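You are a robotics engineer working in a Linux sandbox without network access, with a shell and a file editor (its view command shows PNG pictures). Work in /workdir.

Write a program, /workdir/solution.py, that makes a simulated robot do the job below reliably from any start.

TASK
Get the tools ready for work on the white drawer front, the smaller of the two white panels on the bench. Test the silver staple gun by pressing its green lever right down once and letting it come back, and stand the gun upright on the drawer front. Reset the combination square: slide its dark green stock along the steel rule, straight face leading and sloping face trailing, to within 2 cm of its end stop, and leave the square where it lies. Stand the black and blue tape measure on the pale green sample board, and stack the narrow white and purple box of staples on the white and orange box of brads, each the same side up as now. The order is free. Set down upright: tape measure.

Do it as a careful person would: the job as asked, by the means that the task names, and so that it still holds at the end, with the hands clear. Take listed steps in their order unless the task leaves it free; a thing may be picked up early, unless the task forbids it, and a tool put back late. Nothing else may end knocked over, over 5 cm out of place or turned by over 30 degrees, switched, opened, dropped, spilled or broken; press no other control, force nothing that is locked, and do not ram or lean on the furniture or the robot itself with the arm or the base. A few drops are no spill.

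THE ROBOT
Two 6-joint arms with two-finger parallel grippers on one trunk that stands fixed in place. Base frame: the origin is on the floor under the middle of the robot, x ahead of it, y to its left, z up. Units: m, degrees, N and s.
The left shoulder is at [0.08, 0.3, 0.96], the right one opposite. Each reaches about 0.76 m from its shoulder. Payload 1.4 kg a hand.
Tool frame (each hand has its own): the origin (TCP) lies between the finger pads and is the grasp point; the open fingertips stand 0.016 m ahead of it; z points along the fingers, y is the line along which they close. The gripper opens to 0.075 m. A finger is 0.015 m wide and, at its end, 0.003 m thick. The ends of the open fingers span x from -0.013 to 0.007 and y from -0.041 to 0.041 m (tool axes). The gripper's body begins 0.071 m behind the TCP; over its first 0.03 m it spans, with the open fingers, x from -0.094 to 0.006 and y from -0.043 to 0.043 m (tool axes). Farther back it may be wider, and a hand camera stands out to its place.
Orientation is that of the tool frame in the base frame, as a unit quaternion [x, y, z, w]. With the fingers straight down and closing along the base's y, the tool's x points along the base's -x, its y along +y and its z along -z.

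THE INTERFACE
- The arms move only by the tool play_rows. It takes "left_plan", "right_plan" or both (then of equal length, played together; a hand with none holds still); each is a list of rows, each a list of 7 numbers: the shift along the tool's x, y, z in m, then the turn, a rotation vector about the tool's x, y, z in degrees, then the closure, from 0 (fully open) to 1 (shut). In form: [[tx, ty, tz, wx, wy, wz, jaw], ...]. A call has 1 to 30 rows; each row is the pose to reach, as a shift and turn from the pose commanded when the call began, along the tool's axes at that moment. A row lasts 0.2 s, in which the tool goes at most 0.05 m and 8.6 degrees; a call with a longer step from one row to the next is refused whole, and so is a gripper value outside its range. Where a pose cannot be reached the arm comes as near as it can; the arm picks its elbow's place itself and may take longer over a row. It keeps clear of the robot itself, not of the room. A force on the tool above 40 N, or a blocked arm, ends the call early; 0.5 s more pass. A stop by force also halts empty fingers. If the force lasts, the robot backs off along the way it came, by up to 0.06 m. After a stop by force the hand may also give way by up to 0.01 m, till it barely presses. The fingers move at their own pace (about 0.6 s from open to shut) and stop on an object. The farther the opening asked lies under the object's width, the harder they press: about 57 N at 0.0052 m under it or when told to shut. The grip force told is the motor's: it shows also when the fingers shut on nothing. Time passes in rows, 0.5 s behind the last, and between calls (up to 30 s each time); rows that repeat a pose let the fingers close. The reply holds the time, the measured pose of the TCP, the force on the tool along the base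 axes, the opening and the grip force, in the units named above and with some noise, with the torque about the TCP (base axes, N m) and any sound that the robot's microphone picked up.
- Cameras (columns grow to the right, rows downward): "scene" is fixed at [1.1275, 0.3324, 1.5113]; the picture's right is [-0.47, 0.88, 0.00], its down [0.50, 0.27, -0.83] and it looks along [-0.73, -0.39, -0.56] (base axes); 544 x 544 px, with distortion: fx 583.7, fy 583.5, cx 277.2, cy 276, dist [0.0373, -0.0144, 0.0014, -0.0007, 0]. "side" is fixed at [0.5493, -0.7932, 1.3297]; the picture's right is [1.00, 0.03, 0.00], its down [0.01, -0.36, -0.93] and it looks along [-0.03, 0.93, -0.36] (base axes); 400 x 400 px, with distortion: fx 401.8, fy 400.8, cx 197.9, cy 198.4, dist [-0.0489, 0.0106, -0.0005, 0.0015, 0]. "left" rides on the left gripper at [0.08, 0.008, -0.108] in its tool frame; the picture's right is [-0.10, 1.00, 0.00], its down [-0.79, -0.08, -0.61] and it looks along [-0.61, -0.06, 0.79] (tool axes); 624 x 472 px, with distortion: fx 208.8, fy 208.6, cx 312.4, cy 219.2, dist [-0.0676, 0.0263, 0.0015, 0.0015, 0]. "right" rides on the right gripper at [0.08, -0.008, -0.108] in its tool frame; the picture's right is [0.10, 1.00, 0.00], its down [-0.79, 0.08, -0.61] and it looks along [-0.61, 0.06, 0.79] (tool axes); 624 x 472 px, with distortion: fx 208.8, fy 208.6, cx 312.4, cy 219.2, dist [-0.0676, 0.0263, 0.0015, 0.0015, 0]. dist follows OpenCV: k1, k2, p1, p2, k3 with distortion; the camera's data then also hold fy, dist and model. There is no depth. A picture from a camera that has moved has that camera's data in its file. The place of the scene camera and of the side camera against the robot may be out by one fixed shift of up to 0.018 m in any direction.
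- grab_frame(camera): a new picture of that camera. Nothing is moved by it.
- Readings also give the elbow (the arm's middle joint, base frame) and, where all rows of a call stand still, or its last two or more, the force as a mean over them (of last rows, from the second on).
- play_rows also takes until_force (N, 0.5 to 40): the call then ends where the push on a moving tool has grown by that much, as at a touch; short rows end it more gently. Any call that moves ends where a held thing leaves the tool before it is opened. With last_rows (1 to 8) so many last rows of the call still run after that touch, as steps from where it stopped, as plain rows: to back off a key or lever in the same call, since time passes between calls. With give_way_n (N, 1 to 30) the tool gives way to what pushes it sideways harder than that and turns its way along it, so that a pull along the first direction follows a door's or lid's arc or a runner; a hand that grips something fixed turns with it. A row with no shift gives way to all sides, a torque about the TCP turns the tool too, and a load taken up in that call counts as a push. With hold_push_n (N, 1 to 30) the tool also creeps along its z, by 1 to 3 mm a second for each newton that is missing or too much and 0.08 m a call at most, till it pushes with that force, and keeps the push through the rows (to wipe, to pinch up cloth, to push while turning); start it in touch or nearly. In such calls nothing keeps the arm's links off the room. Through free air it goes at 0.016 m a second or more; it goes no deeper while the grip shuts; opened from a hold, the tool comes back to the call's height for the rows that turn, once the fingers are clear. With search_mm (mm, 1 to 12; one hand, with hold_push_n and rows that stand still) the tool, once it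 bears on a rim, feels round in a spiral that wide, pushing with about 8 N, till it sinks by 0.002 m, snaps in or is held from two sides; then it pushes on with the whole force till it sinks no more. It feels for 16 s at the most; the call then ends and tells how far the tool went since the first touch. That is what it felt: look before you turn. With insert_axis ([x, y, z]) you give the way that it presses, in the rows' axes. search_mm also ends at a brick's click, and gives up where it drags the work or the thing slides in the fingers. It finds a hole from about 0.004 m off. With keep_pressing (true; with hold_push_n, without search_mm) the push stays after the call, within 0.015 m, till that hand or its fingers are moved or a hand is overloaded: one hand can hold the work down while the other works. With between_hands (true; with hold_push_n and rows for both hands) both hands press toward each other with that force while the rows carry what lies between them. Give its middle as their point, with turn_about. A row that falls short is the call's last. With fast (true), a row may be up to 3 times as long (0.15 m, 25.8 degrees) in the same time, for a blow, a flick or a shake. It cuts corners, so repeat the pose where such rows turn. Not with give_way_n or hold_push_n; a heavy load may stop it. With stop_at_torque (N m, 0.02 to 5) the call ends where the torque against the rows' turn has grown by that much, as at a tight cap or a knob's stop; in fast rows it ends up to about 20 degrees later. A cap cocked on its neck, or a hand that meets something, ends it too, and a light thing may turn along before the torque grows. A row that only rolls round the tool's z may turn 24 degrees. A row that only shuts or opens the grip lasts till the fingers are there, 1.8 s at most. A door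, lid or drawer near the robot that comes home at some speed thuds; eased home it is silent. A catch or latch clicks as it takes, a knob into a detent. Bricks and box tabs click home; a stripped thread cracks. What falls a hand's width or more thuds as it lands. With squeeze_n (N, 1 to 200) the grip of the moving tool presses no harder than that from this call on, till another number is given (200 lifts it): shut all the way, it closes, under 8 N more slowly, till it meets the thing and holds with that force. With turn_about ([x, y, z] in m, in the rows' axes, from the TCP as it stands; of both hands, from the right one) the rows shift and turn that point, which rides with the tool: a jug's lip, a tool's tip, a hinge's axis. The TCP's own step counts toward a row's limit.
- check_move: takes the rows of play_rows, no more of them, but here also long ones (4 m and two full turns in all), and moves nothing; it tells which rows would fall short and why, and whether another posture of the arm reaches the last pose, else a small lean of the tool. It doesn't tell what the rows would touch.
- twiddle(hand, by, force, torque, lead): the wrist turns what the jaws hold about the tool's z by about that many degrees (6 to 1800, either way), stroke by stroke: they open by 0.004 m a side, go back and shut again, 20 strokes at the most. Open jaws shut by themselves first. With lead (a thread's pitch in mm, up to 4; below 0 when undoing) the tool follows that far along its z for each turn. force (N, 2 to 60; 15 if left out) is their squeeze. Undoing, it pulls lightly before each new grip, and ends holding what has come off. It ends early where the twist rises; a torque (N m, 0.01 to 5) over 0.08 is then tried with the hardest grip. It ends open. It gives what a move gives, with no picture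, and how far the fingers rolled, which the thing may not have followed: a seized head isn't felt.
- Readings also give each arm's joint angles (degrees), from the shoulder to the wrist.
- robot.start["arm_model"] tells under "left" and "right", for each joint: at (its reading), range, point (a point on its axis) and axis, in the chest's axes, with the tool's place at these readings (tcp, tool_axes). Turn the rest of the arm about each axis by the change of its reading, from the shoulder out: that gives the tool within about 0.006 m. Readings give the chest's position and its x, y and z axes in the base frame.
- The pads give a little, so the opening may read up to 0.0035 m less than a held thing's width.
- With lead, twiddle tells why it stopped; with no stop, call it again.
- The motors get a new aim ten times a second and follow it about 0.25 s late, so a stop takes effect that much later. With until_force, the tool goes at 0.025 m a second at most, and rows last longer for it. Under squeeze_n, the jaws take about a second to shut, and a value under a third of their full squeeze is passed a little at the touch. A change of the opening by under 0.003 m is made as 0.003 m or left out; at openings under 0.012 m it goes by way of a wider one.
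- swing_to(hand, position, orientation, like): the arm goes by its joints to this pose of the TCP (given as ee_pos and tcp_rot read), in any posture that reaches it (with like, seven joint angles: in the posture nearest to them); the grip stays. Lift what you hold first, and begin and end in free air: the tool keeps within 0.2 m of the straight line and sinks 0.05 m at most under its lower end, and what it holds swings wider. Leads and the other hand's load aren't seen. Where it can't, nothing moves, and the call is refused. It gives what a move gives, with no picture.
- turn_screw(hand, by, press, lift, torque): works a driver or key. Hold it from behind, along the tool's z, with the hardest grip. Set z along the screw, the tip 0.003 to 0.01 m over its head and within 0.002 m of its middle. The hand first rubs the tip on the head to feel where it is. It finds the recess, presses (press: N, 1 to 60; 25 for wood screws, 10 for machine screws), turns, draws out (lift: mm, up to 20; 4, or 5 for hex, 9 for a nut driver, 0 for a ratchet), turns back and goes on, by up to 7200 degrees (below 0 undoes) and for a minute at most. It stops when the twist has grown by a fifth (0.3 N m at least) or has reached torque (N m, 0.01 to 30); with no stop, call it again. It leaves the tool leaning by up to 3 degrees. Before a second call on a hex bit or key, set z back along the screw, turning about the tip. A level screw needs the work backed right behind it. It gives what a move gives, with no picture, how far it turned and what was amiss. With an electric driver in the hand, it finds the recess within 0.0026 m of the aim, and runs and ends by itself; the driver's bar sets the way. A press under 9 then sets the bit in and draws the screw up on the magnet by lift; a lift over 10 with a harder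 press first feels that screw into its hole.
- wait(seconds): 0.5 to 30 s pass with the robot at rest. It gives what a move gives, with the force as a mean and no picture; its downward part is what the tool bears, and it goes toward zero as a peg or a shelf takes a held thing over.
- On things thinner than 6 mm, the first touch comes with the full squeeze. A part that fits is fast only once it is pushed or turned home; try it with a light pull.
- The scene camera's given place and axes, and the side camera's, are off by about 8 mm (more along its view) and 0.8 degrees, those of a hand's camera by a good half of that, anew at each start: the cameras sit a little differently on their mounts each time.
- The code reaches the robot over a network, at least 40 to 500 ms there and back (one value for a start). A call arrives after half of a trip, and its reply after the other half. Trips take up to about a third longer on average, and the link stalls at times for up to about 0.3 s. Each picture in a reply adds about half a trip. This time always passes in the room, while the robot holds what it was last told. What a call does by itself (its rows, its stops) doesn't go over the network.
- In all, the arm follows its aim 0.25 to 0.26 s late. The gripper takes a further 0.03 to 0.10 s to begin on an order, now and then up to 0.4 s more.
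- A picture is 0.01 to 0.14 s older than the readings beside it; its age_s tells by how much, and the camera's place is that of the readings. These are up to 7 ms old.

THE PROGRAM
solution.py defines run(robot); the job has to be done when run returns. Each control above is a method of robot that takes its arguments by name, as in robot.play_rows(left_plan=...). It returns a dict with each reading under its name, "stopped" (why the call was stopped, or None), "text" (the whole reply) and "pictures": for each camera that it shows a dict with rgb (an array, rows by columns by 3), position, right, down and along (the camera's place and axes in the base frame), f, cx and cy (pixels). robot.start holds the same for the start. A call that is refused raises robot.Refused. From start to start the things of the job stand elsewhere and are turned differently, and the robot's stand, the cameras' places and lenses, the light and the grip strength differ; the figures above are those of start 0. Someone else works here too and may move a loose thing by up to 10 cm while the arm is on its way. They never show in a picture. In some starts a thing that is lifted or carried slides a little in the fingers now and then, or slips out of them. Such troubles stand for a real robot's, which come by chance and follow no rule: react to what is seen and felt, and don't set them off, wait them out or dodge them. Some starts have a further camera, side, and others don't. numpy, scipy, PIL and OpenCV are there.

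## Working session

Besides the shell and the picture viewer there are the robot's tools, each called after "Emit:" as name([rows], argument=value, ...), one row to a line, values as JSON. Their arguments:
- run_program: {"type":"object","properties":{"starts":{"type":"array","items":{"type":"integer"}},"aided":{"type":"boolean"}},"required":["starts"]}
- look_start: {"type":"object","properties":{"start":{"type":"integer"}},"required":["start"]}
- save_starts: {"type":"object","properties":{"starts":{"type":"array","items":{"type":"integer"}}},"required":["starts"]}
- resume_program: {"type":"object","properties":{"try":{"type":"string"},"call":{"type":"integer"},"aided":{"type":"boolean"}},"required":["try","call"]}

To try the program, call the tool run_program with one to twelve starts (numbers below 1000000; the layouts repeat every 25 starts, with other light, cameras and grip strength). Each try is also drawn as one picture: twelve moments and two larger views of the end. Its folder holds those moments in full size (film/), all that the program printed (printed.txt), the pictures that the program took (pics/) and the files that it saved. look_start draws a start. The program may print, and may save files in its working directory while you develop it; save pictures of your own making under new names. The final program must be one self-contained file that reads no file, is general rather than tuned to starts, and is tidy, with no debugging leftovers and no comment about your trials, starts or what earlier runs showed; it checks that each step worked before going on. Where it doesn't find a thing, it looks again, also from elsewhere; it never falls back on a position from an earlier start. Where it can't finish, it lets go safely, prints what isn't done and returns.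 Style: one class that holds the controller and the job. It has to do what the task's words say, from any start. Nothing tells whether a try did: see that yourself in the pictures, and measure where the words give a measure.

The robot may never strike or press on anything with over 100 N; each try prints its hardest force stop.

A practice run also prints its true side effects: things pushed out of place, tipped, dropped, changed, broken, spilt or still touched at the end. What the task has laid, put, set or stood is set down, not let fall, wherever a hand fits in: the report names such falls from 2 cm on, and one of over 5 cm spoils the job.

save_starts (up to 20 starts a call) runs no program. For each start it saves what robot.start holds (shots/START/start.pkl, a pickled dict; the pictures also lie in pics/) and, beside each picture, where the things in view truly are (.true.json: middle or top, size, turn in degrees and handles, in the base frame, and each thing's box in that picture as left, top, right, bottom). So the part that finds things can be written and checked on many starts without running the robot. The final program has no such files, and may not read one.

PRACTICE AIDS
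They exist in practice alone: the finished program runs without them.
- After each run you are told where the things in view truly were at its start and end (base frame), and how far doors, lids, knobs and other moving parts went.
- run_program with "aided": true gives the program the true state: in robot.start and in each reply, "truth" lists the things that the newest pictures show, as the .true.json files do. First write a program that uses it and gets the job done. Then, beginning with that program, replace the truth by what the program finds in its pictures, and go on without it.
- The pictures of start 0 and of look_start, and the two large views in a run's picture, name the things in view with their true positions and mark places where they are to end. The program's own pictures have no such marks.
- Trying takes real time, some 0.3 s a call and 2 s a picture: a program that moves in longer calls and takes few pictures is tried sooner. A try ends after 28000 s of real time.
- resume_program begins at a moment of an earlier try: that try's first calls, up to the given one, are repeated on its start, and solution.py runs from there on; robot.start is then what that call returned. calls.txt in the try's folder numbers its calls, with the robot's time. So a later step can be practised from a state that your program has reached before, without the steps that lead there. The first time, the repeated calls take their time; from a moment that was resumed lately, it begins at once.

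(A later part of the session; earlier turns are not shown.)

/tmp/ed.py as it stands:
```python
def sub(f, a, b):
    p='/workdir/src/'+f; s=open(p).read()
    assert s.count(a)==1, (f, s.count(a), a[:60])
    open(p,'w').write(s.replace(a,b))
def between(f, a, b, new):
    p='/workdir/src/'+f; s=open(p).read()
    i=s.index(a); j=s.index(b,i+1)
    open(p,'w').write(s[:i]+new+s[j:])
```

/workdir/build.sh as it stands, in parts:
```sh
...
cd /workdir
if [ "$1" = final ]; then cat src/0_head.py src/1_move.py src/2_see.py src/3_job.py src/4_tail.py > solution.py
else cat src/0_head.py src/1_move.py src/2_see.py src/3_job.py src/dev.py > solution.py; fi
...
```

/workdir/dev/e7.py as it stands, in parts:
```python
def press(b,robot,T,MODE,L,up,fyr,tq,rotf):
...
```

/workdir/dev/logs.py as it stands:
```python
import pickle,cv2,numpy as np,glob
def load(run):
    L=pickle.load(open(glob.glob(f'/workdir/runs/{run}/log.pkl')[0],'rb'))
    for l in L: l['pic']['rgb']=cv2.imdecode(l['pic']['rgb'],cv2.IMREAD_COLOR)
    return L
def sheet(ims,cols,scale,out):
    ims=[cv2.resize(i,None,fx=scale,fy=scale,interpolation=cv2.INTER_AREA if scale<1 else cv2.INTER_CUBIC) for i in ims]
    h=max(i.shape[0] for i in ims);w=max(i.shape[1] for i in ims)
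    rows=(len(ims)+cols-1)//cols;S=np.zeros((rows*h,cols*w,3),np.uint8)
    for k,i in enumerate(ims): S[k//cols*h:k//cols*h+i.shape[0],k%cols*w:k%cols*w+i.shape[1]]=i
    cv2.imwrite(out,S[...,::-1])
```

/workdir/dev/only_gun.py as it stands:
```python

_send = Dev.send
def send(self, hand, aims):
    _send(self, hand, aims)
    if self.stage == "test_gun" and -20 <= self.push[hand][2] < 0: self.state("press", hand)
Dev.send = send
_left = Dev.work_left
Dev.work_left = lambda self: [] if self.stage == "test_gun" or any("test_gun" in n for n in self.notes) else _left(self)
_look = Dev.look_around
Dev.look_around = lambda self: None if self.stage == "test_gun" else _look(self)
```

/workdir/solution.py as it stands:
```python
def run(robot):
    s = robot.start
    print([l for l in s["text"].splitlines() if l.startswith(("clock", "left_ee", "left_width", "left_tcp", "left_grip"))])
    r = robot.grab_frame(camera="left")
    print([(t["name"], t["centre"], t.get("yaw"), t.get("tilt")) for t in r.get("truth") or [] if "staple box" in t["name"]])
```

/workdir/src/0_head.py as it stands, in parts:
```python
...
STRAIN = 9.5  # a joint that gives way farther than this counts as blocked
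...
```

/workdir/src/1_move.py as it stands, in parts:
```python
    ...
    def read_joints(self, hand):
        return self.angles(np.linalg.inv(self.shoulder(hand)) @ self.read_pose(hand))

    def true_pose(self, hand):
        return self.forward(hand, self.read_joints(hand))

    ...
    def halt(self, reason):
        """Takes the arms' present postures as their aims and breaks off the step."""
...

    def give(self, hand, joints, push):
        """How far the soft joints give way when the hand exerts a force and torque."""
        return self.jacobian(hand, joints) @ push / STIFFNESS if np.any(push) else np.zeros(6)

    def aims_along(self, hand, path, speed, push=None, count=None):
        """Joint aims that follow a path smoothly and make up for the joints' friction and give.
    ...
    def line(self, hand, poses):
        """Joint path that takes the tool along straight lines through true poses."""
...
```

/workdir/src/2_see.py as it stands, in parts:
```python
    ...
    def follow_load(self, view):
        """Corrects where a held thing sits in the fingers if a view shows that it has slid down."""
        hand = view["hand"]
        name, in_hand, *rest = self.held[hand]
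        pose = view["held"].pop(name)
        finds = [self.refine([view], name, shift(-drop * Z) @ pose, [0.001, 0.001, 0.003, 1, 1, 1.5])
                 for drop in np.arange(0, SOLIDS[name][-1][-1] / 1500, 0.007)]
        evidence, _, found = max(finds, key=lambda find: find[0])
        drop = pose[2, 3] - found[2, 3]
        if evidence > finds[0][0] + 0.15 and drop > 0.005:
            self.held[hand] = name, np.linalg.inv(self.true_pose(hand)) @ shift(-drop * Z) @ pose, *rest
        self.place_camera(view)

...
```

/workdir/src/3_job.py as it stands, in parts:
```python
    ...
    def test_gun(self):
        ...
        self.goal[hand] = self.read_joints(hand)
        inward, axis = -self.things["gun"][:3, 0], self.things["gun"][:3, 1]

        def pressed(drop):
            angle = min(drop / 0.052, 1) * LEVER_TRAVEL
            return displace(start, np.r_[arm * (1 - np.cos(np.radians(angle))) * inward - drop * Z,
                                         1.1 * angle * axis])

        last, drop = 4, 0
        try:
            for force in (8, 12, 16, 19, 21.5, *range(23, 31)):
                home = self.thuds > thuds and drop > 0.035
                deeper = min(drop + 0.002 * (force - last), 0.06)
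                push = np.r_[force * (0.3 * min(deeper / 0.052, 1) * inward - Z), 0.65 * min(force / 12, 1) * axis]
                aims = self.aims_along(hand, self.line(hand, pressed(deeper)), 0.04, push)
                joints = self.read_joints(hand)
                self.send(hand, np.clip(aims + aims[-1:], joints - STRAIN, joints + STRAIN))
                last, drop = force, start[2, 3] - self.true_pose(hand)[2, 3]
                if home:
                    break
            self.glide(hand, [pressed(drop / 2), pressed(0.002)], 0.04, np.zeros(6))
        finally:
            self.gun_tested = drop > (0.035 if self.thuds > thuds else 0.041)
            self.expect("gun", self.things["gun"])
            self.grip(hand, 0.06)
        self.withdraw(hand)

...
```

```bash
cd /workdir && cp backup/final_032.py solution.py; python3 - <<'EOF'
import json,glob,os
calls=[l.split() for l in open('runs/032_start157/calls.txt')]
grabs=[c for c in calls if c[-1]=='grab_frame']
pics=sorted(glob.glob('runs/032_start157/pics/*.png'))[4:]
print(len(grabs),len(pics))
for g,p in zip(grabs,pics):
    if 295<int(g[0])<520:
        j=json.load(open(p[:-3]+'json'))
        print(g[0],g[1],os.path.basename(p),[round(v,3) for v in j['position']],end=' | ')
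EOF
```

```text
259 259
297 543.4 342_left.png [0.367, 0.245, 1.157] | 300 555.0 345_left.png [0.485, 0.165, 1.028] | 302 557.7 347_left.png [0.489, 0.158, 1.0] | 304 560.3 349_left.png [0.491, 0.146, 0.972] | 310 571.0 356_left.png [0.493, 0.147, 0.988] | 312 574.7 358_left.png [0.443, 0.138, 0.986] | 323 601.9 370_left.png [0.406, 0.198, 0.94] | 325 604.4 372_left.png [0.413, 0.178, 0.921] | 328 610.5 375_left.png [0.428, 0.153, 0.899] | 334 622.5 381_left.png [0.43, 0.153, 0.989] | 344 644.6 392_right.png [0.27, -0.253, 1.198] | 346 647.2 394_right.png [0.323, -0.205, 1.142] | 348 649.6 396_right.png [0.331, -0.154, 1.159] | 351 655.5 399_left.png [0.271, 0.253, 1.199] | 353 658.2 401_left.png [0.325, 0.203, 1.141] | 355 660.6 403_left.png [0.332, 0.154, 1.16] | 358 669.5 407_right.png [0.252, -0.204, 1.198] | 360 672.1 409_right.png [0.292, -0.144, 1.142] | 362 674.5 411_right.png [0.29, -0.091, 1.16] | 365 681.4 414_left.png [0.254, 0.203, 1.198] | 367 684.1 416_left.png [0.292, 0.143, 1.144] | 369 686.5 418_left.png [0.288, 0.091, 1.161] | 372 695.4 421_right.png [0.276, -0.32, 1.2] | 374 698.0 423_right.png [0.339, -0.29, 1.143] | 376 700.5 425_right.png [0.364, -0.245, 1.161] | 379 706.0 429_left.png [0.274, 0.32, 1.198] | 381 708.7 431_left.png [0.341, 0.291, 1.143] | 383 711.0 433_left.png [0.365, 0.244, 1.161] | 386 721.5 436_left.png [0.436, 0.14, 1.043] | 388 724.1 438_left.png [0.443, 0.132, 1.017] | 391 730.2 441_left.png [0.446, 0.126, 0.984] | 398 744.5 449_left.png [0.448, 0.128, 1.004] | 400 747.4 451_left.png [0.435, 0.129, 1.001] | 410 770.8 461_left.png [0.391, 0.197, 0.94] | 412 773.3 463_left.png [0.401, 0.177, 0.92] | 415 779.4 466_left.png [0.417, 0.153, 0.9] | 419 786.6 471_left.png [0.418, 0.153, 0.99] | 430 810.4 482_right.png [0.271, -0.252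, 1.198] | 432 812.9 484_right.png [0.324, -0.203, 1.142] | 434 815.3 486_right.png [0.334, -0.152, 1.16] | 437 821.2 489_left.png [0.271, 0.252, 1.199] | 439 823.7 491_left.png [0.322, 0.204, 1.141] | 441 826.2 494_left.png [0.334, 0.154, 1.16] | 444 835.3 497_right.png [0.254, -0.204, 1.198] | 446 837.9 499_right.png [0.292, -0.145, 1.143] | 448 840.3 501_right.png [0.29, -0.092, 1.16] | 451 847.2 504_left.png [0.252, 0.204, 1.199] | 453 849.8 506_left.png [0.291, 0.142, 1.142] | 455 852.2 508_left.png [0.289, 0.091, 1.161] | 458 861.5 511_right.png [0.276, -0.321, 1.199] | 460 864.2 513_right.png [0.339, -0.29, 1.144] | 462 866.6 515_right.png [0.365, -0.245, 1.16] | 465 872.1 519_left.png [0.274, 0.32, 1.198] | 467 874.7 521_left.png [0.34, 0.29, 1.143] | 469 877.1 523_left.png [0.364, 0.244, 1.159] | 472 889.2 526_left.png [0.424, 0.139, 1.047] | 474 891.9 528_left.png [0.427, 0.135, 1.016] | 478 901.4 532_left.png [0.432, 0.126, 0.984] | 485 915.5 539_left.png [0.433, 0.128, 1.003] | 487 917.7 542_left.png [0.434, 0.129, 1.003] | 499 948.0 554_left.png [0.39, 0.198, 0.939] | 501 950.5 556_left.png [0.399, 0.179, 0.92] | 504 956.7 559_left.png [0.414, 0.153, 0.899] | 509 965.1 565_left.png [0.414, 0.153, 0.988] | 518 986.1 574_right.png [0.271, -0.253, 1.199] | 
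```

```bash
cd /workdir && python3 - <<'EOF'
import cv2, numpy as np
d='/workdir/runs/032_start157/pics/'
ims=[cv2.imread(d+f'{n}_left.png') for n in (375,381,466,471,559,565)]
ims=[cv2.resize(i[60:360,130:500],None,fx=1.4,fy=1.4) for i in ims]
cv2.imwrite('/workdir/view/st157.png',np.vstack([np.hstack(ims[0::2]),np.hstack(ims[1::2])]))
EOF
cat dev/t_slid.py; cat dev/slips.py; cat dev/rep.py | head -60
```

```text
from rep import *
ims=[]
for run,idx in (('029_start122',27),('029_start122',28),('028_start113',9),('029_start141',None),('025_start102',None)):
    L=load(run); j=job(L)
    if idx is None:
        import re
        n=open(f'/workdir/runs/{run}/notes.txt').read(); idx=int(re.search(r'SLID.*\n.*look#(\d+)',n)[1])
    l=L[idx]; j.restore(l); v=j.view(l); j.see(v)
    hand=v['hand']; name=j.held[hand][0]; pose=v['held'].pop(name)
    true=pose[2,3]-(l['truth'][{'tape':'tape measure','staples':'staple box'}[name]]['foot_top_z'][0])
    finds=[j.refine([v],name,shift(-d*Z)@pose,[0.001,0.001,0.003,1,1,1.5]) for d in np.arange(0,SOLIDS[name][-1][-1]/1500,0.007)]
    print(run,idx,name,f'true {1000*true:.0f} |',' '.join(f'{1000*(pose[2,3]-f[2][2,3]):.0f}:{f[0]:.2f}' for f in finds))
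    j.things={name:shift(-true*Z)@pose}; j.held={}; j.lost=set()
    ims.append(draw(j,v,2,(200,60,440,330)))
cv2.imwrite('/workdir/view/a.png',np.vstack([np.hstack(ims[:3]),np.hstack(ims[3:]+[ims[0]*0])])[...,::-1])
import re,glob,sys
for f in sorted(sum((glob.glob(f'/workdir/runs/{p}*/notes.txt') for p in sys.argv[1:]),[])):
    ref=None;stage='';out=[]
    for l in open(f):
        m=re.match(r'\s*([\d.]+) (test_gun|stand_gun|stand_tape|stack_boxes|reset_square)',l)
        if m: stage=m[2];ref=None
        if 'JUMP' in l: out.append(stage[:9]+' '+re.sub(r'\s+',' ',l.split(' R ')[0]))
        m=re.match(r'\s*([\d.]+)\s+(grip|move) (\w) z ([\d.-]+) .* w ([\d.]+) \[([\d., -]+)\] ([\d.-]+) t(\d*)',l)
        if not m or stage not in('stand_tape','stack_boxes','stand_gun'): continue
        z=float(m[6].split(',')[2])*1000-880-float(m[4])
        if m[2]=='grip':
            if ref is not None and abs(z-ref)>8 and stage=='stand_gun': out.append(f'{stage} {m[1]} {z-ref:.0f}')
            ref=z if ref is None else None
        elif ref is not None and (abs(z-ref)>5 or int(m[8] or 0)>6):
            out.append(f'SLIP {stage} t={m[1]} dz {z-ref:.0f} tilt {m[8]} w {m[5]}');ref=z
    print(f.split('/')[-2],' | '.join(out[:6]))
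import os
os.environ['OMP_NUM_THREADS']=os.environ['OPENBLAS_NUM_THREADS']='1'
"""replay logged pictures through the perception"""
import sys,time,numpy as np,cv2,pickle
sys.path.insert(0,'/workdir/dev')
from logs import *
ns={};exec(''.join(open(f'/workdir/src/{f}.py').read() for f in('0_head','1_move','2_see','3_job')),ns)
globals().update({k:v for k,v in ns.items() if not k.startswith('__')})
np.set_printoptions(precision=1,suppress=True,linewidth=220)
NAMES={"staple gun":"gun","painted sample board":"board","drawer front":"front","combination square":"rule","tape measure":"tape","staple box":"staples","brad box":"brads"}
def things_of(T):
    th={}
    for k,n in NAMES.items():
        if k in T: t=T[k];th[n]=shift([*t['centre'][:2],t['foot_top_z'][0]])@turn(Z,t['yaw'])
    if 'rule' in th and 'square stock' in T: th['stock']=th['rule']@shift((T['square stock']['now']-.08)*X)
    return th
class R:
    def grab_frame(s,camera): return dict(pictures={camera:s.l['pic']})
class J(BenchJob):
    def view(s,l):
        s.robot.l=l;s.reading=l['read'];v=s.picture(l['cam']);v['l']=l;return v
    def restore(s,l):
        for k,v in pickle.loads(l['state']).items(): setattr(s,k,v)
        s.reading=l['read'];s.held=dict(l['held']);s.tr=things_of(l['truth'])
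        s.goal={h:s.read_joints(h) for h in SIDE};s.aim=dict(s.goal);s.opening={h:s.reading[h+'_width'] for h in SIDE}
def job(L):
    r=R();ll=[next(l for l in L if l['cam']==c) for c in('left','right')]
    rd=dict(ll[0]['read']);rd.update({k:v for k,v in ll[1]['read'].items() if k.startswith('right')});rd['pictures']={l['cam']:l['pic'] for l in ll};r.start=rd
    j=J(r);j.tr=things_of(L[5]['truth']);return j
def errors(j):
    """errors after the best rigid 2-D alignment"""
    ns=[n for n in j.things if n in j.tr and n not in j.lost];a=np.array([j.things[n][:2,3] for n in ns]);b=np.array([j.tr[n][:2,3] for n in ns])
    yaw=np.median([wrap(heading(j.things[n])-heading(j.tr[n]),180) for n in ns]);Rm=turn(Z,-yaw)[:2,:2];d=(a-a.mean(0))@Rm.T+a.mean(0)-b;m=np.median(d,0)
    return f'all {m*1000} {yaw:.1f} | '+' '.join(f"{n[:3]} {1000*np.linalg.norm(e-m):.1f}/{1000*(j.things[n][2,3]-j.tr[n][2,3]):.0f}/{wrap(heading(j.things[n])-heading(j.tr[n])-yaw,180 if n in('front','board','rule','tape') else 360):.1f}" for n,e in zip(ns,d))+f' lost {j.lost or ""}'
def fmt(j,V): return ' '.join(f'{k[:3]} {v:.2f}' for k,v in ((k,j.agreement(V,k,p)) for k,p in j.things.items()) if v is not None)
def draw(j,v,sc=2,box=None):
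    im=cv2.resize(v['rgb'],None,fx=sc,fy=sc,interpolation=cv2.INTER_CUBIC)
    j.place_camera(v)
    for n,p in j.things.items():
        o=j.outline(v,n,p)
        if len(o['points'])<2: continue
        off,cl=j.edge_offsets(o,3)
        for u,r,c in zip(o['pixels'],off,cl): cv2.circle(im,tuple(np.round((u+.5)*sc-.5).astype(int)),1,(0,0,255) if c>.5 and abs(r)<1.5 else (255,0,0),-1)
    return im if box is None else im[box[1]*sc:box[3]*sc,box[0]*sc:box[2]*sc]
```

View /workdir/view/st157.png

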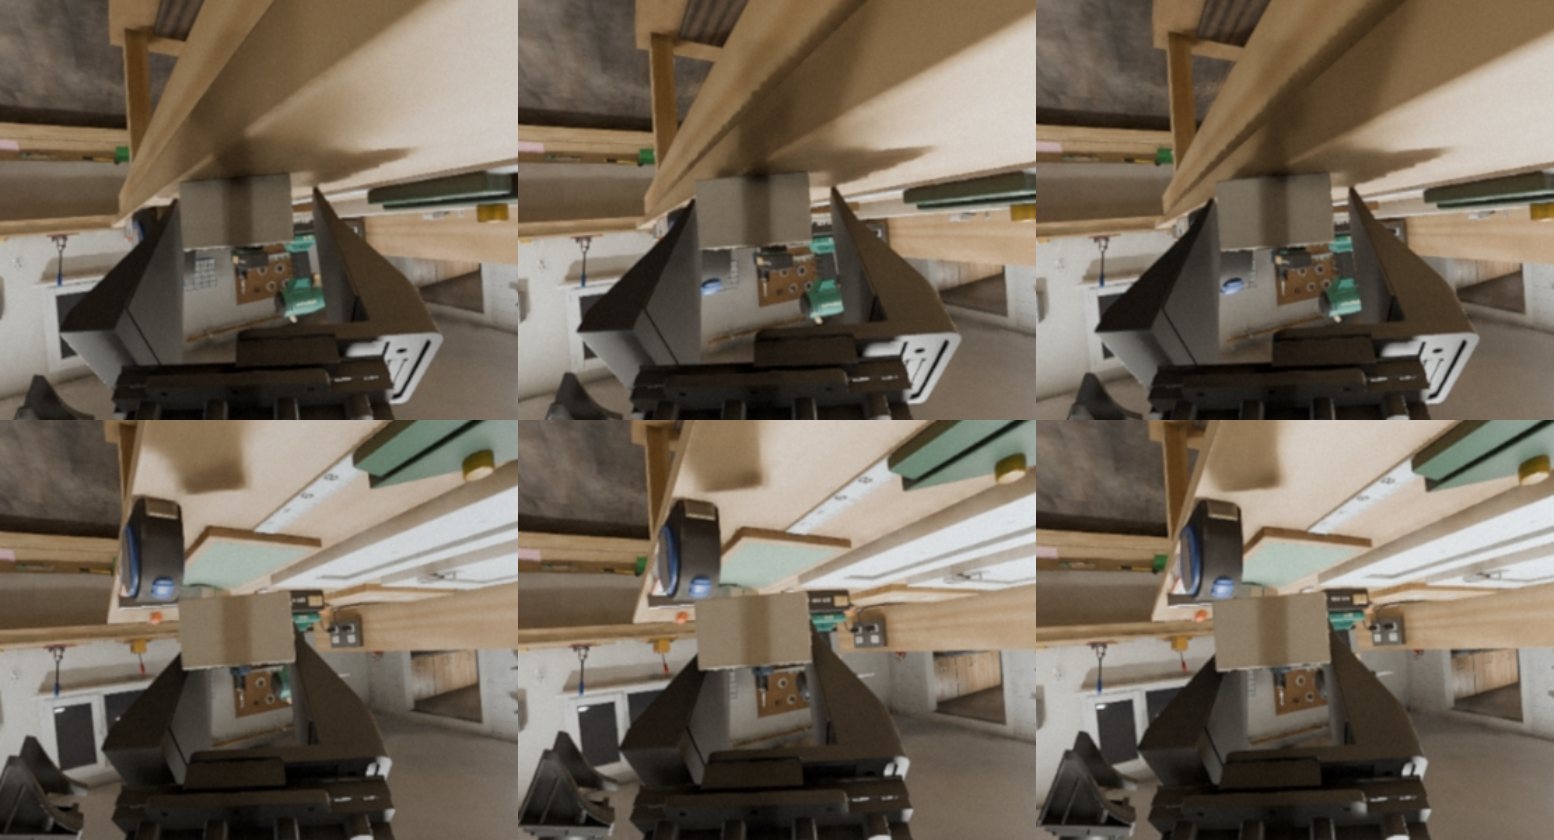

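```bash
cd /workdir/dev && python3 t_slid.py; grep -c SLID ../runs/0[23]*/notes.txt | grep -v ":0"
```

```text
../runs/025_start102/notes.txt:1
../runs/025_start113/notes.txt:1
../runs/028_start113/notes.txt:1
../runs/029_start122/notes.txt:1
../runs/029_start141/notes.txt:1Traceback (most recent call last):
  File "/workdir/dev/t_slid.py", line 4, in <module>
    L=load(run); j=job(L)
                   ~~~^^^
  File "/workdir/dev/rep.py", line 29, in job
    j=J(r);j.tr=things_of(L[5]['truth']);return j
  File "<string>", line 163, in __init__
AttributeError: 'R' object has no attribute 'Refused'
```

```bash
cd /workdir/dev && sed -i 's/^class R:/class R:\n    Refused=KeyError/' rep.py && python3 t_slid.py; grep -h -A1 SLID ../runs/0[23]*/notes.txt | cut -c1-200
```

```text
029_start122 27 tape true 36 | -1:0.52 21:0.71 22:0.79 22:0.80 33:0.79 33:0.84 33:0.81
029_start122 28 tape true 14 | 11:0.66 12:0.65 12:0.69 13:0.58 13:0.66 37:0.42 37:0.45
028_start113 9 tape true 45 | 4:0.34 9:0.58 11:0.58 25:0.60 35:0.47 39:0.63 39:0.61
029_start141 28 tape true -0 | 3:0.63 5:0.79 6:0.77 12:0.38 29:0.18 41:0.14 40:0.16
025_start102 38 tape true 2 | 9:0.67 13:0.59 11:0.68 15:0.65 19:0.50 25:0.40 47:0.29
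 237.5 SLID [-6.7  0.  11.9]
 237.5   look#38 board step [-0.6  0.4 -0.1] [0.  0.1 0.1] at [-59.8 -43.5  60.7] | sta 1.00 fro 1.00 boa 0.91 rul 1.00 {'brads'}
--
 156.2 SLID [-10.3  -0.3  39. ]
 156.2   look#27 board step [-0.2 -0.6 -0.5] [-0.1 -0.  -0. ] at [ -98.4 -101.    81.1] | fro 1.00 bra 0.65 boa 1.00 rul 1.00 {'brads'}
--
 196.2 SLID [-11.   -0.2  41. ]
 196.2   look#9 board step [-0.1 -0.8 -0.1] [-0. -0. -0.] at [ -97.2 -102.    80.7] | fro 1.00 bra 0.67 boa 1.00 rul 1.00 {'brads'}
--
 163.9 SLID [ 8.1 -0.1 20.2]
 163.9   look#27 board step [-0.5 -0.3 -0.6] [-0. -0.  0.] at [-88.5 -99.4  70.8] | sta 0.68 fro 1.00 sto 0.82 boa 1.00 rul 0.93 
--
 162.0 SLID [-2.  0.  5.]
 162.0   look#28 board step [-0.8  0.1  0.2] [0.1 0.1 0.1] at [-72.2 -75.9  76.7] | sta 0.89 fro 1.00 bra 0.67 boa 1.00 rul 0.96 
```

```bash
cd /workdir/dev && cat ed.py && python3 - <<'EOF'
from ed import *
sub('2_see', "if evidence > finds[0][0] + 0.15 and drop > 0.005:", "if evidence > max(finds[0][0] + 0.15, 0.5) and drop > 0.005:")
EOF
grep -n "evidence > max" ../src/2_see.py; grep -n STRAIN ../src/*.py
```

```text
def sub(f, a, b):
    p='/workdir/src/'+f; s=open(p).read()
    assert s.count(a)==1, (f, s.count(a), a[:60])
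    open(p,'w').write(s.replace(a,b))
def between(f, a, b, new):
    p='/workdir/src/'+f; s=open(p).read()
    i=s.index(a); j=s.index(b,i+1)
    open(p,'w').write(s[:i]+new+s[j:])
../src/0_head.py:29:STRAIN = 9.5  # a joint that gives way farther than this counts as blocked
../src/3_job.py:257:                self.send(hand, np.clip(aims + aims[-1:], joints - STRAIN, joints + STRAIN))Traceback (most recent call last):
  File "<stdin>", line 2, in <module>
  File "/workdir/dev/ed.py", line 2, in sub
    p='/workdir/src/'+f; s=open(p).read()
                           ~~~~^^^
FileNotFoundError: [Errno 2] No such file or directory: '/workdir/src/2_see'
```

```bash
cd /workdir/dev && python3 - <<'EOF'
from ed import *
sub('2_see.py', "if evidence > finds[0][0] + 0.15 and drop > 0.005:", "if evidence > max(finds[0][0] + 0.15, 0.5) and drop > 0.005:")
sub('0_head.py', "STRAIN = 9.5  # a joint that gives way farther than this counts as blocked\n",
"BLOCKED = 9.7  # an arm at rest whose joint gives way farther than this counts as blocked\nSTRAIN = np.array([9.3, 9.3, 9.3, 8.5, 8.5, 8.5])  # how far a push may make each joint give way\n")
sub('1_move.py', '''    def give(self, hand, joints, push):''', '''    def check_strain(self, hand):
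        """Breaks off the step if a blocked arm backs off by itself, which no reply tells of."""
        if np.abs(self.read_joints(hand) - self.aim[hand]).max() > BLOCKED:
            height = self.true_pose(hand)[2, 3]
            self.reading = self.robot.wait(seconds=2)
            if self.true_pose(hand)[2, 3] > height + 0.003:
                self.halt(f"the {hand} arm backed off")

    def give(self, hand, joints, push):''')
between('3_job.py', "        last, drop = 4, 0\n", "        finally:\n            self.gun_tested", '''        def press(force, more):
            deeper = min(drop + 0.002 * more, 0.06)
            push = np.r_[force * (0.3 * min(deeper / 0.052, 1) * inward - Z), 0.65 * min(force / 12, 1) * axis]
            aims, joints = self.aims_along(hand, self.line(hand, pressed(deeper)), 0.04, push), self.read_joints(hand)
            return list(np.clip(aims + aims[-1:], joints - STRAIN, joints + STRAIN))

        last, drop = 4, 0
        try:
            for force in (8, 12, 16, 19, 21.5, *range(23, 29)):
                self.send(hand, press(force, force - last))
                last, drop = force, start[2, 3] - self.true_pose(hand)[2, 3]
                self.check_strain(hand)
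                if self.thuds > thuds and drop > 0.035:
                    break
            aims = press(last + 1, 1)  # the hardest push runs on into the way back, with no rest under load
            back = self.aims_along(hand, self.line(hand, [pressed(drop / 2), pressed(0.002)]), 0.04, np.zeros(6))
            self.send(hand, aims + aims[-1:] + back + back[-1:])
''')
EOF
cd /workdir && sh build.sh && cat dev/only_gun.py >> solution.py && cd dev && python3 fake.py 0 2>&1 | tail -5
```

```text
 1449  9406 80120 solution.py
   tape board right cost [1.8] tilt -22 open 0.07 h 0.035 turn -15 lift 0.042
   staples brads right cost [1.6] tilt -30 open 0.07 h 0.018 turn 8 lift 0.045
   pin things 18 arms 22 tape [0. 0.]
The tools are ready.
   rows 1065 cpu 1.9
```

Emit:
run_program(starts=[157,3,4,7,29,32,127,139], aided=true)

```text
start 157: the program ran to its end; ended at 89 s after 40 calls; force stops 0; side effects: none; picture: runs/039_start157/film.png
truly, at the start (base frame, m): staple gun lever middle [0.58, -0.175, 0.985], turned to -0.0 degrees (shut 0.0, open 18.0); staple gun middle [0.58, -0.15, 0.942], turned -90.0 degrees; drawer front middle [0.748, -0.012, 0.889], turned 91.0 degrees; tape measure middle [0.466, -0.075, 0.913], turned 85.0 degrees; painted sample board middle [0.58, -0.185, 0.886], turned -90.0 degrees; square stock middle [0.609, 0.091, 0.888], slid to 0.08 (shut 0.0, open 0.18); staple box middle [0.512, 0.029, 0.892], turned 105.0 degrees; brad box middle [0.48, -0.21, 0.895], turned -90.0 degrees; combination square middle [0.57, 0.08, 0.881], turned -90.0 degrees; lamp lead connector middle [0.725, -0.345, 0.884], turned -90.0 degrees; lamp lead middle [0.73, -0.405, 0.883]; lamp lead splice middle [0.73, -0.48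, 0.883], turned -90.0 degrees; lamp lead middle [0.73, -0.555, 0.883]; impact driver battery middle [0.83, -0.38, 0.905], turned 10.0 degrees
truly, at the end (base frame, m): staple gun lever middle [0.58, -0.171, 0.985], turned to -0.0 degrees (shut 0.0, open 18.0); staple gun middle [0.58, -0.146, 0.942], turned -91.0 degrees; drawer front middle [0.748, -0.012, 0.889], turned 91.0 degrees; tape measure middle [0.466, -0.075, 0.913], turned 85.0 degrees; painted sample board middle [0.58, -0.183, 0.886], turned -90.0 degrees; square stock middle [0.609, 0.091, 0.888], slid to 0.08 (shut 0.0, open 0.18); staple box middle [0.512, 0.029, 0.892], turned 105.0 degrees; brad box middle [0.48, -0.21, 0.895], turned -90.0 degrees; combination square middle [0.57, 0.08, 0.881], turned -90.0 degrees
truly, parts that move: staple gun lever turns from 0 (shut) to 18 (open) degrees: -0 at the start, -0 to 18 on the way, -0 at the end; square stock slides from 0 (shut) to 180 (open) mm: 80 at the start, 80 to 80 on the way, 80 at the end; impact driver direction switch turns from -24 (shut) to 24 (open) degrees: -24 at the start, -24 to -24 on the way, -24 at the end; impact driver trigger slides from 0 (shut) to 8 (open) mm: -0 at the start, -0 to -0 on the way, -0 at the end; impact driver battery left release key turns from 0 (shut) to 8 (open) degrees: -0 at the start, -0 to -0 on the way, -0 at the end
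The tools are ready.

start 3: the program ran to its end; ended at 78 s after 40 calls; force stops 0; side effects: none; picture: runs/039_start3/film.png
truly, at the start (base frame, m): staple gun lever middle [0.58, -0.225, 0.985], turned to -0.0 degrees (shut 0.0, open 18.0); staple gun middle [0.58, -0.2, 0.942], turned -90.0 degrees; drawer front middle [0.75, -0.05, 0.889], turned -90.0 degrees; tape measure middle [0.485, -0.096, 0.913], turned 92.0 degrees; painted sample board middle [0.58, -0.235, 0.886], turned -90.0 degrees; square stock middle [0.609, 0.041, 0.888], slid to 0.08 (shut 0.0, open 0.18); staple box middle [0.497, 0.0, 0.892], turned 14.0 degrees; brad box middle [0.48, -0.26, 0.895], turned -90.0 degrees; combination square middle [0.57, 0.03, 0.881], turned -90.0 degrees; lamp lead connector middle [0.725, -0.395, 0.884], turned -90.0 degrees; lamp lead middle [0.73, -0.455, 0.883]; lamp lead splice middle [0.73, -0.53, 0.883], turned -90.0 degrees; lamp lead middle [0.73, -0.605, 0.883]
truly, at the end (base frame, m): staple gun lever middle [0.58, -0.222, 0.985], turned to -0.0 degrees (shut 0.0, open 18.0); staple gun middle [0.58, -0.197, 0.942], turned -90.0 degrees; drawer front middle [0.75, -0.05, 0.889], turned -90.0 degrees; tape measure middle [0.485, -0.096, 0.913], turned 92.0 degrees; painted sample board middle [0.58, -0.234, 0.886], turned -90.0 degrees; square stock middle [0.609, 0.041, 0.888], slid to 0.08 (shut 0.0, open 0.18); staple box middle [0.497, 0.0, 0.892], turned 14.0 degrees; brad box middle [0.48, -0.26, 0.895], turned -90.0 degrees; combination square middle [0.57, 0.03, 0.881], turned -90.0 degrees
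truly, parts that move: staple gun lever turns from 0 (shut) to 18 (open) degrees: -0 at the start, -0 to 17.6 on the way, -0 at the end; square stock slides from 0 (shut) to 180 (open) mm: 80 at the start, 80 to 80 on the way, 80 at the end; impact driver direction switch turns from -24 (shut) to 24 (open) degrees: -24 at the start, -24 to -24 on the way, -24 at the end; impact driver trigger slides from 0 (shut) to 8 (open) mm: -0 at the start, -0 to -0 on the way, -0 at the end; impact driver battery left release key turns from 0 (shut) to 8 (open) degrees: -0 at the start, -0 to -0 on the way, -0 at the end
The tools are ready.

start 4: the program ran to its end; ended at 78 s after 38 calls; force stops 0; side effects: none; picture: runs/039_start4/film.png
truly, at the start (base frame, m): staple gun lever middle [0.58, -0.225, 0.985], turned to -0.0 degrees (shut 0.0, open 18.0); staple gun middle [0.58, -0.2, 0.942], turned -90.0 degrees; drawer front middle [0.75, -0.05, 0.889], turned -90.0 degrees; tape measure middle [0.48, -0.14, 0.913], turned -90.0 degrees; painted sample board middle [0.58, -0.235, 0.886], turned -90.0 degrees; square stock middle [0.609, 0.041, 0.888], slid to 0.08 (shut 0.0, open 0.18); staple box middle [0.506, 0.1, 0.892], turned -52.0 degrees; brad box middle [0.48, -0.26, 0.895], turned -90.0 degrees; combination square middle [0.57, 0.03, 0.881], turned -90.0 degrees; lamp lead connector middle [0.725, -0.395, 0.884], turned -90.0 degrees; lamp lead middle [0.73, -0.455, 0.883]; lamp lead splice middle [0.73, -0.53, 0.883], turned -90.0 degrees
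truly, at the end (base frame, m): staple gun lever middle [0.58, -0.222, 0.985], turned to -0.0 degrees (shut 0.0, open 18.0); staple gun middle [0.58, -0.197, 0.942], turned -91.0 degrees; drawer front middle [0.75, -0.05, 0.889], turned -90.0 degrees; tape measure middle [0.48, -0.14, 0.913], turned -90.0 degrees; painted sample board middle [0.58, -0.234, 0.886], turned -90.0 degrees; square stock middle [0.609, 0.041, 0.888], slid to 0.08 (shut 0.0, open 0.18); staple box middle [0.506, 0.1, 0.892], turned -52.0 degrees; brad box middle [0.48, -0.26, 0.895], turned -90.0 degrees; combination square middle [0.57, 0.03, 0.881], turned -90.0 degrees
truly, parts that move: staple gun lever turns from 0 (shut) to 18 (open) degrees: -0 at the start, -0 to 18 on the way, -0 at the end; square stock slides from 0 (shut) to 180 (open) mm: 80 at the start, 80 to 80 on the way, 80 at the end; impact driver trigger slides from 0 (shut) to 8 (open) mm: -0 at the start, -0 to -0 on the way, -0 at the end; impact driver battery left release key turns from 0 (shut) to 8 (open) degrees: -0 at the start, -0 to -0 on the way, -0 at the end; impact driver direction switch turns from -24 (shut) to 24 (open) degrees: -24 at the start, -24 to -24 on the way, -24 at the end
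The tools are ready.

start 7: the program ran to its end; ended at 72 s after 38 calls; force stops 0; side effects: none; picture: runs/039_start7/film.png
truly, at the start (base frame, m): staple gun lever middle [0.58, -0.175, 0.985], turned to -0.0 degrees (shut 0.0, open 18.0); staple gun middle [0.58, -0.15, 0.942], turned -90.0 degrees; drawer front middle [0.748, -0.012, 0.889], turned 91.0 degrees; tape measure middle [0.466, -0.075, 0.913], turned 85.0 degrees; painted sample board middle [0.58, -0.185, 0.886], turned -90.0 degrees; square stock middle [0.609, 0.091, 0.888], slid to 0.08 (shut 0.0, open 0.18); staple box middle [0.512, 0.029, 0.892], turned 105.0 degrees; brad box middle [0.48, -0.21, 0.895], turned -90.0 degrees; combination square middle [0.57, 0.08, 0.881], turned -90.0 degrees; lamp lead connector middle [0.725, -0.345, 0.884], turned -90.0 degrees; lamp lead middle [0.73, -0.405, 0.883]; lamp lead splice middle [0.73, -0.48, 0.883], turned -90.0 degrees; lamp lead middle [0.73, -0.555, 0.883]; cross-head screwdriver middle [0.57, -0.745, 0.895], turned -90.0 degrees; impact driver battery middle [0.83, -0.38, 0.905], turned 10.0 degrees
truly, at the end (base frame, m): staple gun lever middle [0.579, -0.172, 0.985], turned to -0.0 degrees (shut 0.0, open 18.0); staple gun middle [0.58, -0.147, 0.942], turned -91.0 degrees; drawer front middle [0.748, -0.012, 0.889], turned 91.0 degrees; tape measure middle [0.466, -0.075, 0.913], turned 85.0 degrees; painted sample board middle [0.58, -0.184, 0.886], turned -90.0 degrees; square stock middle [0.609, 0.091, 0.888], slid to 0.08 (shut 0.0, open 0.18); staple box middle [0.512, 0.029, 0.892], turned 105.0 degrees; brad box middle [0.48, -0.21, 0.895], turned -90.0 degrees; combination square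 middle [0.57, 0.08, 0.881], turned -90.0 degrees
truly, parts that move: staple gun lever turns from 0 (shut) to 18 (open) degrees: -0 at the start, -0 to 17.8 on the way, -0 at the end; square stock slides from 0 (shut) to 180 (open) mm: 80 at the start, 80 to 80 on the way, 80 at the end; impact driver direction switch turns from -24 (shut) to 24 (open) degrees: -24 at the start, -24 to -24 on the way, -24 at the end; impact driver trigger slides from 0 (shut) to 8 (open) mm: -0 at the start, -0 to -0 on the way, -0 at the end; impact driver battery left release key turns from 0 (shut) to 8 (open) degrees: -0 at the start, -0 to -0 on the way, -0 at the end
The tools are ready.

start 29: the program ran to its end; ended at 78 s after 39 calls; force stops 0; side effects: none; picture: runs/039_start29/film.png
truly, at the start (base frame, m): staple gun lever middle [0.58, -0.225, 0.985], turned to -0.0 degrees (shut 0.0, open 18.0); staple gun middle [0.58, -0.2, 0.942], turned -90.0 degrees; drawer front middle [0.75, -0.05, 0.889], turned -90.0 degrees; tape measure middle [0.48, -0.14, 0.913], turned -90.0 degrees; painted sample board middle [0.58, -0.235, 0.886], turned -90.0 degrees; square stock middle [0.609, 0.041, 0.888], slid to 0.08 (shut 0.0, open 0.18); staple box middle [0.506, 0.1, 0.892], turned -52.0 degrees; brad box middle [0.48, -0.26, 0.895], turned -90.0 degrees; combination square middle [0.57, 0.03, 0.881], turned -90.0 degrees; lamp lead connector middle [0.725, -0.395, 0.884], turned -90.0 degrees; lamp lead middle [0.73, -0.455, 0.883]; lamp lead splice middle [0.73, -0.53, 0.883], turned -90.0 degrees; lamp lead middle [0.73, -0.605, 0.883]
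truly, at the end (base frame, m): staple gun lever middle [0.581, -0.223, 0.985], turned to -0.0 degrees (shut 0.0, open 18.0); staple gun middle [0.581, -0.198, 0.942], turned -90.0 degrees; drawer front middle [0.75, -0.05, 0.889], turned -90.0 degrees; tape measure middle [0.48, -0.14, 0.913], turned -90.0 degrees; painted sample board middle [0.58, -0.234, 0.886], turned -90.0 degrees; square stock middle [0.609, 0.041, 0.888], slid to 0.08 (shut 0.0, open 0.18); staple box middle [0.506, 0.1, 0.892], turned -52.0 degrees; brad box middle [0.48, -0.26, 0.895], turned -90.0 degrees; combination square middle [0.57, 0.03, 0.881], turned -90.0 degrees
truly, parts that move: staple gun lever turns from 0 (shut) to 18 (open) degrees: -0 at the start, -0 to 17.1 on the way, -0 at the end; square stock slides from 0 (shut) to 180 (open) mm: 80 at the start, 80 to 80 on the way, 80 at the end; impact driver direction switch turns from -24 (shut) to 24 (open) degrees: -24 at the start, -24 to -24 on the way, -24 at the end; impact driver trigger slides from 0 (shut) to 8 (open) mm: -0 at the start, -0 to -0 on the way, -0 at the end; impact driver battery left release key turns from 0 (shut) to 8 (open) degrees: -0 at the start, -0 to -0 on the way, -0 at the end
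The tools are ready.

start 32: the program ran to its end; ended at 79 s after 40 calls; force stops 0; side effects: none; picture: runs/039_start32/film.png
truly, at the start (base frame, m): staple gun lever middle [0.58, -0.175, 0.985], turned to -0.0 degrees (shut 0.0, open 18.0); staple gun middle [0.58, -0.15, 0.942], turned -90.0 degrees; drawer front middle [0.748, -0.012, 0.889], turned 91.0 degrees; tape measure middle [0.466, -0.075, 0.913], turned 85.0 degrees; painted sample board middle [0.58, -0.185, 0.886], turned -90.0 degrees; square stock middle [0.609, 0.091, 0.888], slid to 0.08 (shut 0.0, open 0.18); staple box middle [0.512, 0.029, 0.892], turned 105.0 degrees; brad box middle [0.48, -0.21, 0.895], turned -90.0 degrees; combination square middle [0.57, 0.08, 0.881], turned -90.0 degrees; lamp lead connector middle [0.725, -0.345, 0.884], turned -90.0 degrees; lamp lead middle [0.73, -0.405, 0.883]; lamp lead splice middle [0.73, -0.48, 0.883], turned -90.0 degrees; lamp lead middle [0.73, -0.555, 0.883]; cross-head screwdriver middle [0.57, -0.745, 0.895], turned -90.0 degrees; impact driver battery middle [0.83, -0.38, 0.905], turned 10.0 degrees
truly, at the end (base frame, m): staple gun lever middle [0.58, -0.172, 0.985], turned to -0.0 degrees (shut 0.0, open 18.0); staple gun middle [0.58, -0.147, 0.942], turned -91.0 degrees; drawer front middle [0.748, -0.012, 0.889], turned 91.0 degrees; tape measure middle [0.466, -0.075, 0.913], turned 85.0 degrees; painted sample board middle [0.58, -0.184, 0.886], turned -90.0 degrees; square stock middle [0.609, 0.091, 0.888], slid to 0.08 (shut 0.0, open 0.18); staple box middle [0.512, 0.029, 0.892], turned 105.0 degrees; brad box middle [0.48, -0.21, 0.895], turned -90.0 degrees; combination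 square middle [0.57, 0.08, 0.881], turned -90.0 degrees
truly, parts that move: staple gun lever turns from 0 (shut) to 18 (open) degrees: -0 at the start, -0 to 17.1 on the way, -0 at the end; square stock slides from 0 (shut) to 180 (open) mm: 80 at the start, 80 to 80 on the way, 80 at the end; impact driver direction switch turns from -24 (shut) to 24 (open) degrees: -24 at the start, -24 to -24 on the way, -24 at the end; impact driver trigger slides from 0 (shut) to 8 (open) mm: -0 at the start, -0 to -0 on the way, -0 at the end; impact driver battery left release key turns from 0 (shut) to 8 (open) degrees: -0 at the start, -0 to -0 on the way, -0 at the end
The tools are ready.

start 127: the program ran to its end; ended at 80 s after 42 calls; force stops 0; side effects: none; picture: runs/039_start127/film.png
truly, at the start (base frame, m): staple gun lever middle [0.53, -0.175, 0.985], turned to -0.0 degrees (shut 0.0, open 18.0); staple gun middle [0.53, -0.15, 0.942], turned -90.0 degrees; drawer front middle [0.7, 0.0, 0.889], turned -90.0 degrees; tape measure middle [0.43, -0.09, 0.913], turned -90.0 degrees; painted sample board middle [0.53, -0.185, 0.886], turned -90.0 degrees; square stock middle [0.559, 0.091, 0.888], slid to 0.08 (shut 0.0, open 0.18); staple box middle [0.448, 0.014, 0.892], turned 119.0 degrees; brad box middle [0.43, -0.21, 0.895], turned -90.0 degrees; combination square middle [0.52, 0.08, 0.881], turned -90.0 degrees; lamp lead connector middle [0.675, -0.345, 0.884], turned -90.0 degrees; lamp lead middle [0.68, -0.405, 0.883]
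truly, at the end (base frame, m): staple gun lever middle [0.529, -0.17, 0.985], turned to -0.0 degrees (shut 0.0, open 18.0); staple gun middle [0.53, -0.145, 0.942], turned -91.0 degrees; drawer front middle [0.7, 0.0, 0.889], turned -90.0 degrees; tape measure middle [0.43, -0.09, 0.913], turned -90.0 degrees; painted sample board middle [0.53, -0.184, 0.886], turned -90.0 degrees; square stock middle [0.559, 0.091, 0.888], slid to 0.08 (shut 0.0, open 0.18); staple box middle [0.448, 0.014, 0.892], turned 119.0 degrees; brad box middle [0.43, -0.21, 0.895], turned -90.0 degrees; combination square middle [0.52, 0.08, 0.881], turned -90.0 degrees; lamp lead connector middle [0.675, -0.345, 0.884], turned -90.0 degrees; lamp lead middle [0.68, -0.405, 0.883]
truly, parts that move: staple gun lever turns from 0 (shut) to 18 (open) degrees: -0 at the start, -0 to 18 on the way, -0 at the end; square stock slides from 0 (shut) to 180 (open) mm: 80 at the start, 80 to 80 on the way, 80 at the end; impact driver direction switch turns from -24 (shut) to 24 (open) degrees: -24 at the start, -24 to -24 on the way, -24 at the end; impact driver trigger slides from 0 (shut) to 8 (open) mm: -0 at the start, -0 to -0 on the way, -0 at the end; impact driver battery left release key turns from 0 (shut) to 8 (open) degrees: -0 at the start, -0 to -0 on the way, -0 at the end
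The tools are ready.

start 139: the program ran to its end; ended at 71 s after 38 calls; force stops 0; side effects: none; picture: runs/039_start139/film.png
truly, at the start (base frame, m): staple gun lever middle [0.53, -0.175, 0.985], turned to -0.0 degrees (shut 0.0, open 18.0); staple gun middle [0.53, -0.15, 0.942], turned -90.0 degrees; drawer front middle [0.717, -0.008, 0.889], turned -83.0 degrees; tape measure middle [0.423, -0.11, 0.913], turned 85.0 degrees; painted sample board middle [0.53, -0.185, 0.886], turned -90.0 degrees; square stock middle [0.559, 0.091, 0.888], slid to 0.08 (shut 0.0, open 0.18); staple box middle [0.442, 0.096, 0.892], turned -68.0 degrees; brad box middle [0.43, -0.21, 0.895], turned -90.0 degrees; combination square middle [0.52, 0.08, 0.881], turned -90.0 degrees; lamp lead connector middle [0.675, -0.345, 0.884], turned -90.0 degrees; lamp lead middle [0.68, -0.405, 0.883]; lamp lead splice middle [0.68, -0.48, 0.883], turned -90.0 degrees
truly, at the end (base frame, m): staple gun lever middle [0.529, -0.171, 0.985], turned to -0.0 degrees (shut 0.0, open 18.0); staple gun middle [0.53, -0.146, 0.942], turned -90.0 degrees; drawer front middle [0.717, -0.008, 0.889], turned -83.0 degrees; tape measure middle [0.423, -0.11, 0.913], turned 85.0 degrees; painted sample board middle [0.53, -0.184, 0.886], turned -90.0 degrees; square stock middle [0.559, 0.091, 0.888], slid to 0.08 (shut 0.0, open 0.18); staple box middle [0.442, 0.096, 0.892], turned -68.0 degrees; brad box middle [0.43, -0.21, 0.895], turned -90.0 degrees; combination square middle [0.52, 0.08, 0.881], turned -90.0 degrees; lamp lead connector middle [0.675, -0.345, 0.884], turned -90.0 degrees; impact driver direction switch middle [0.744, -0.386,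 1.122], turned to -24.0 degrees (shut -24.0, open 24.0); lamp lead middle [0.68, -0.405, 0.883]
truly, parts that move: staple gun lever turns from 0 (shut) to 18 (open) degrees: -0 at the start, -0 to 17.3 on the way, -0 at the end; square stock slides from 0 (shut) to 180 (open) mm: 80 at the start, 80 to 80 on the way, 80 at the end; impact driver direction switch turns from -24 (shut) to 24 (open) degrees: -24 at the start, -24 to -24 on the way, -24 at the end; impact driver trigger slides from 0 (shut) to 8 (open) mm: -0 at the start, -0 to -0 on the way, -0 at the end; impact driver battery left release key turns from 0 (shut) to 8 (open) degrees: -0 at the start, -0 to -0 on the way, -0 at the end
The tools are ready.
```

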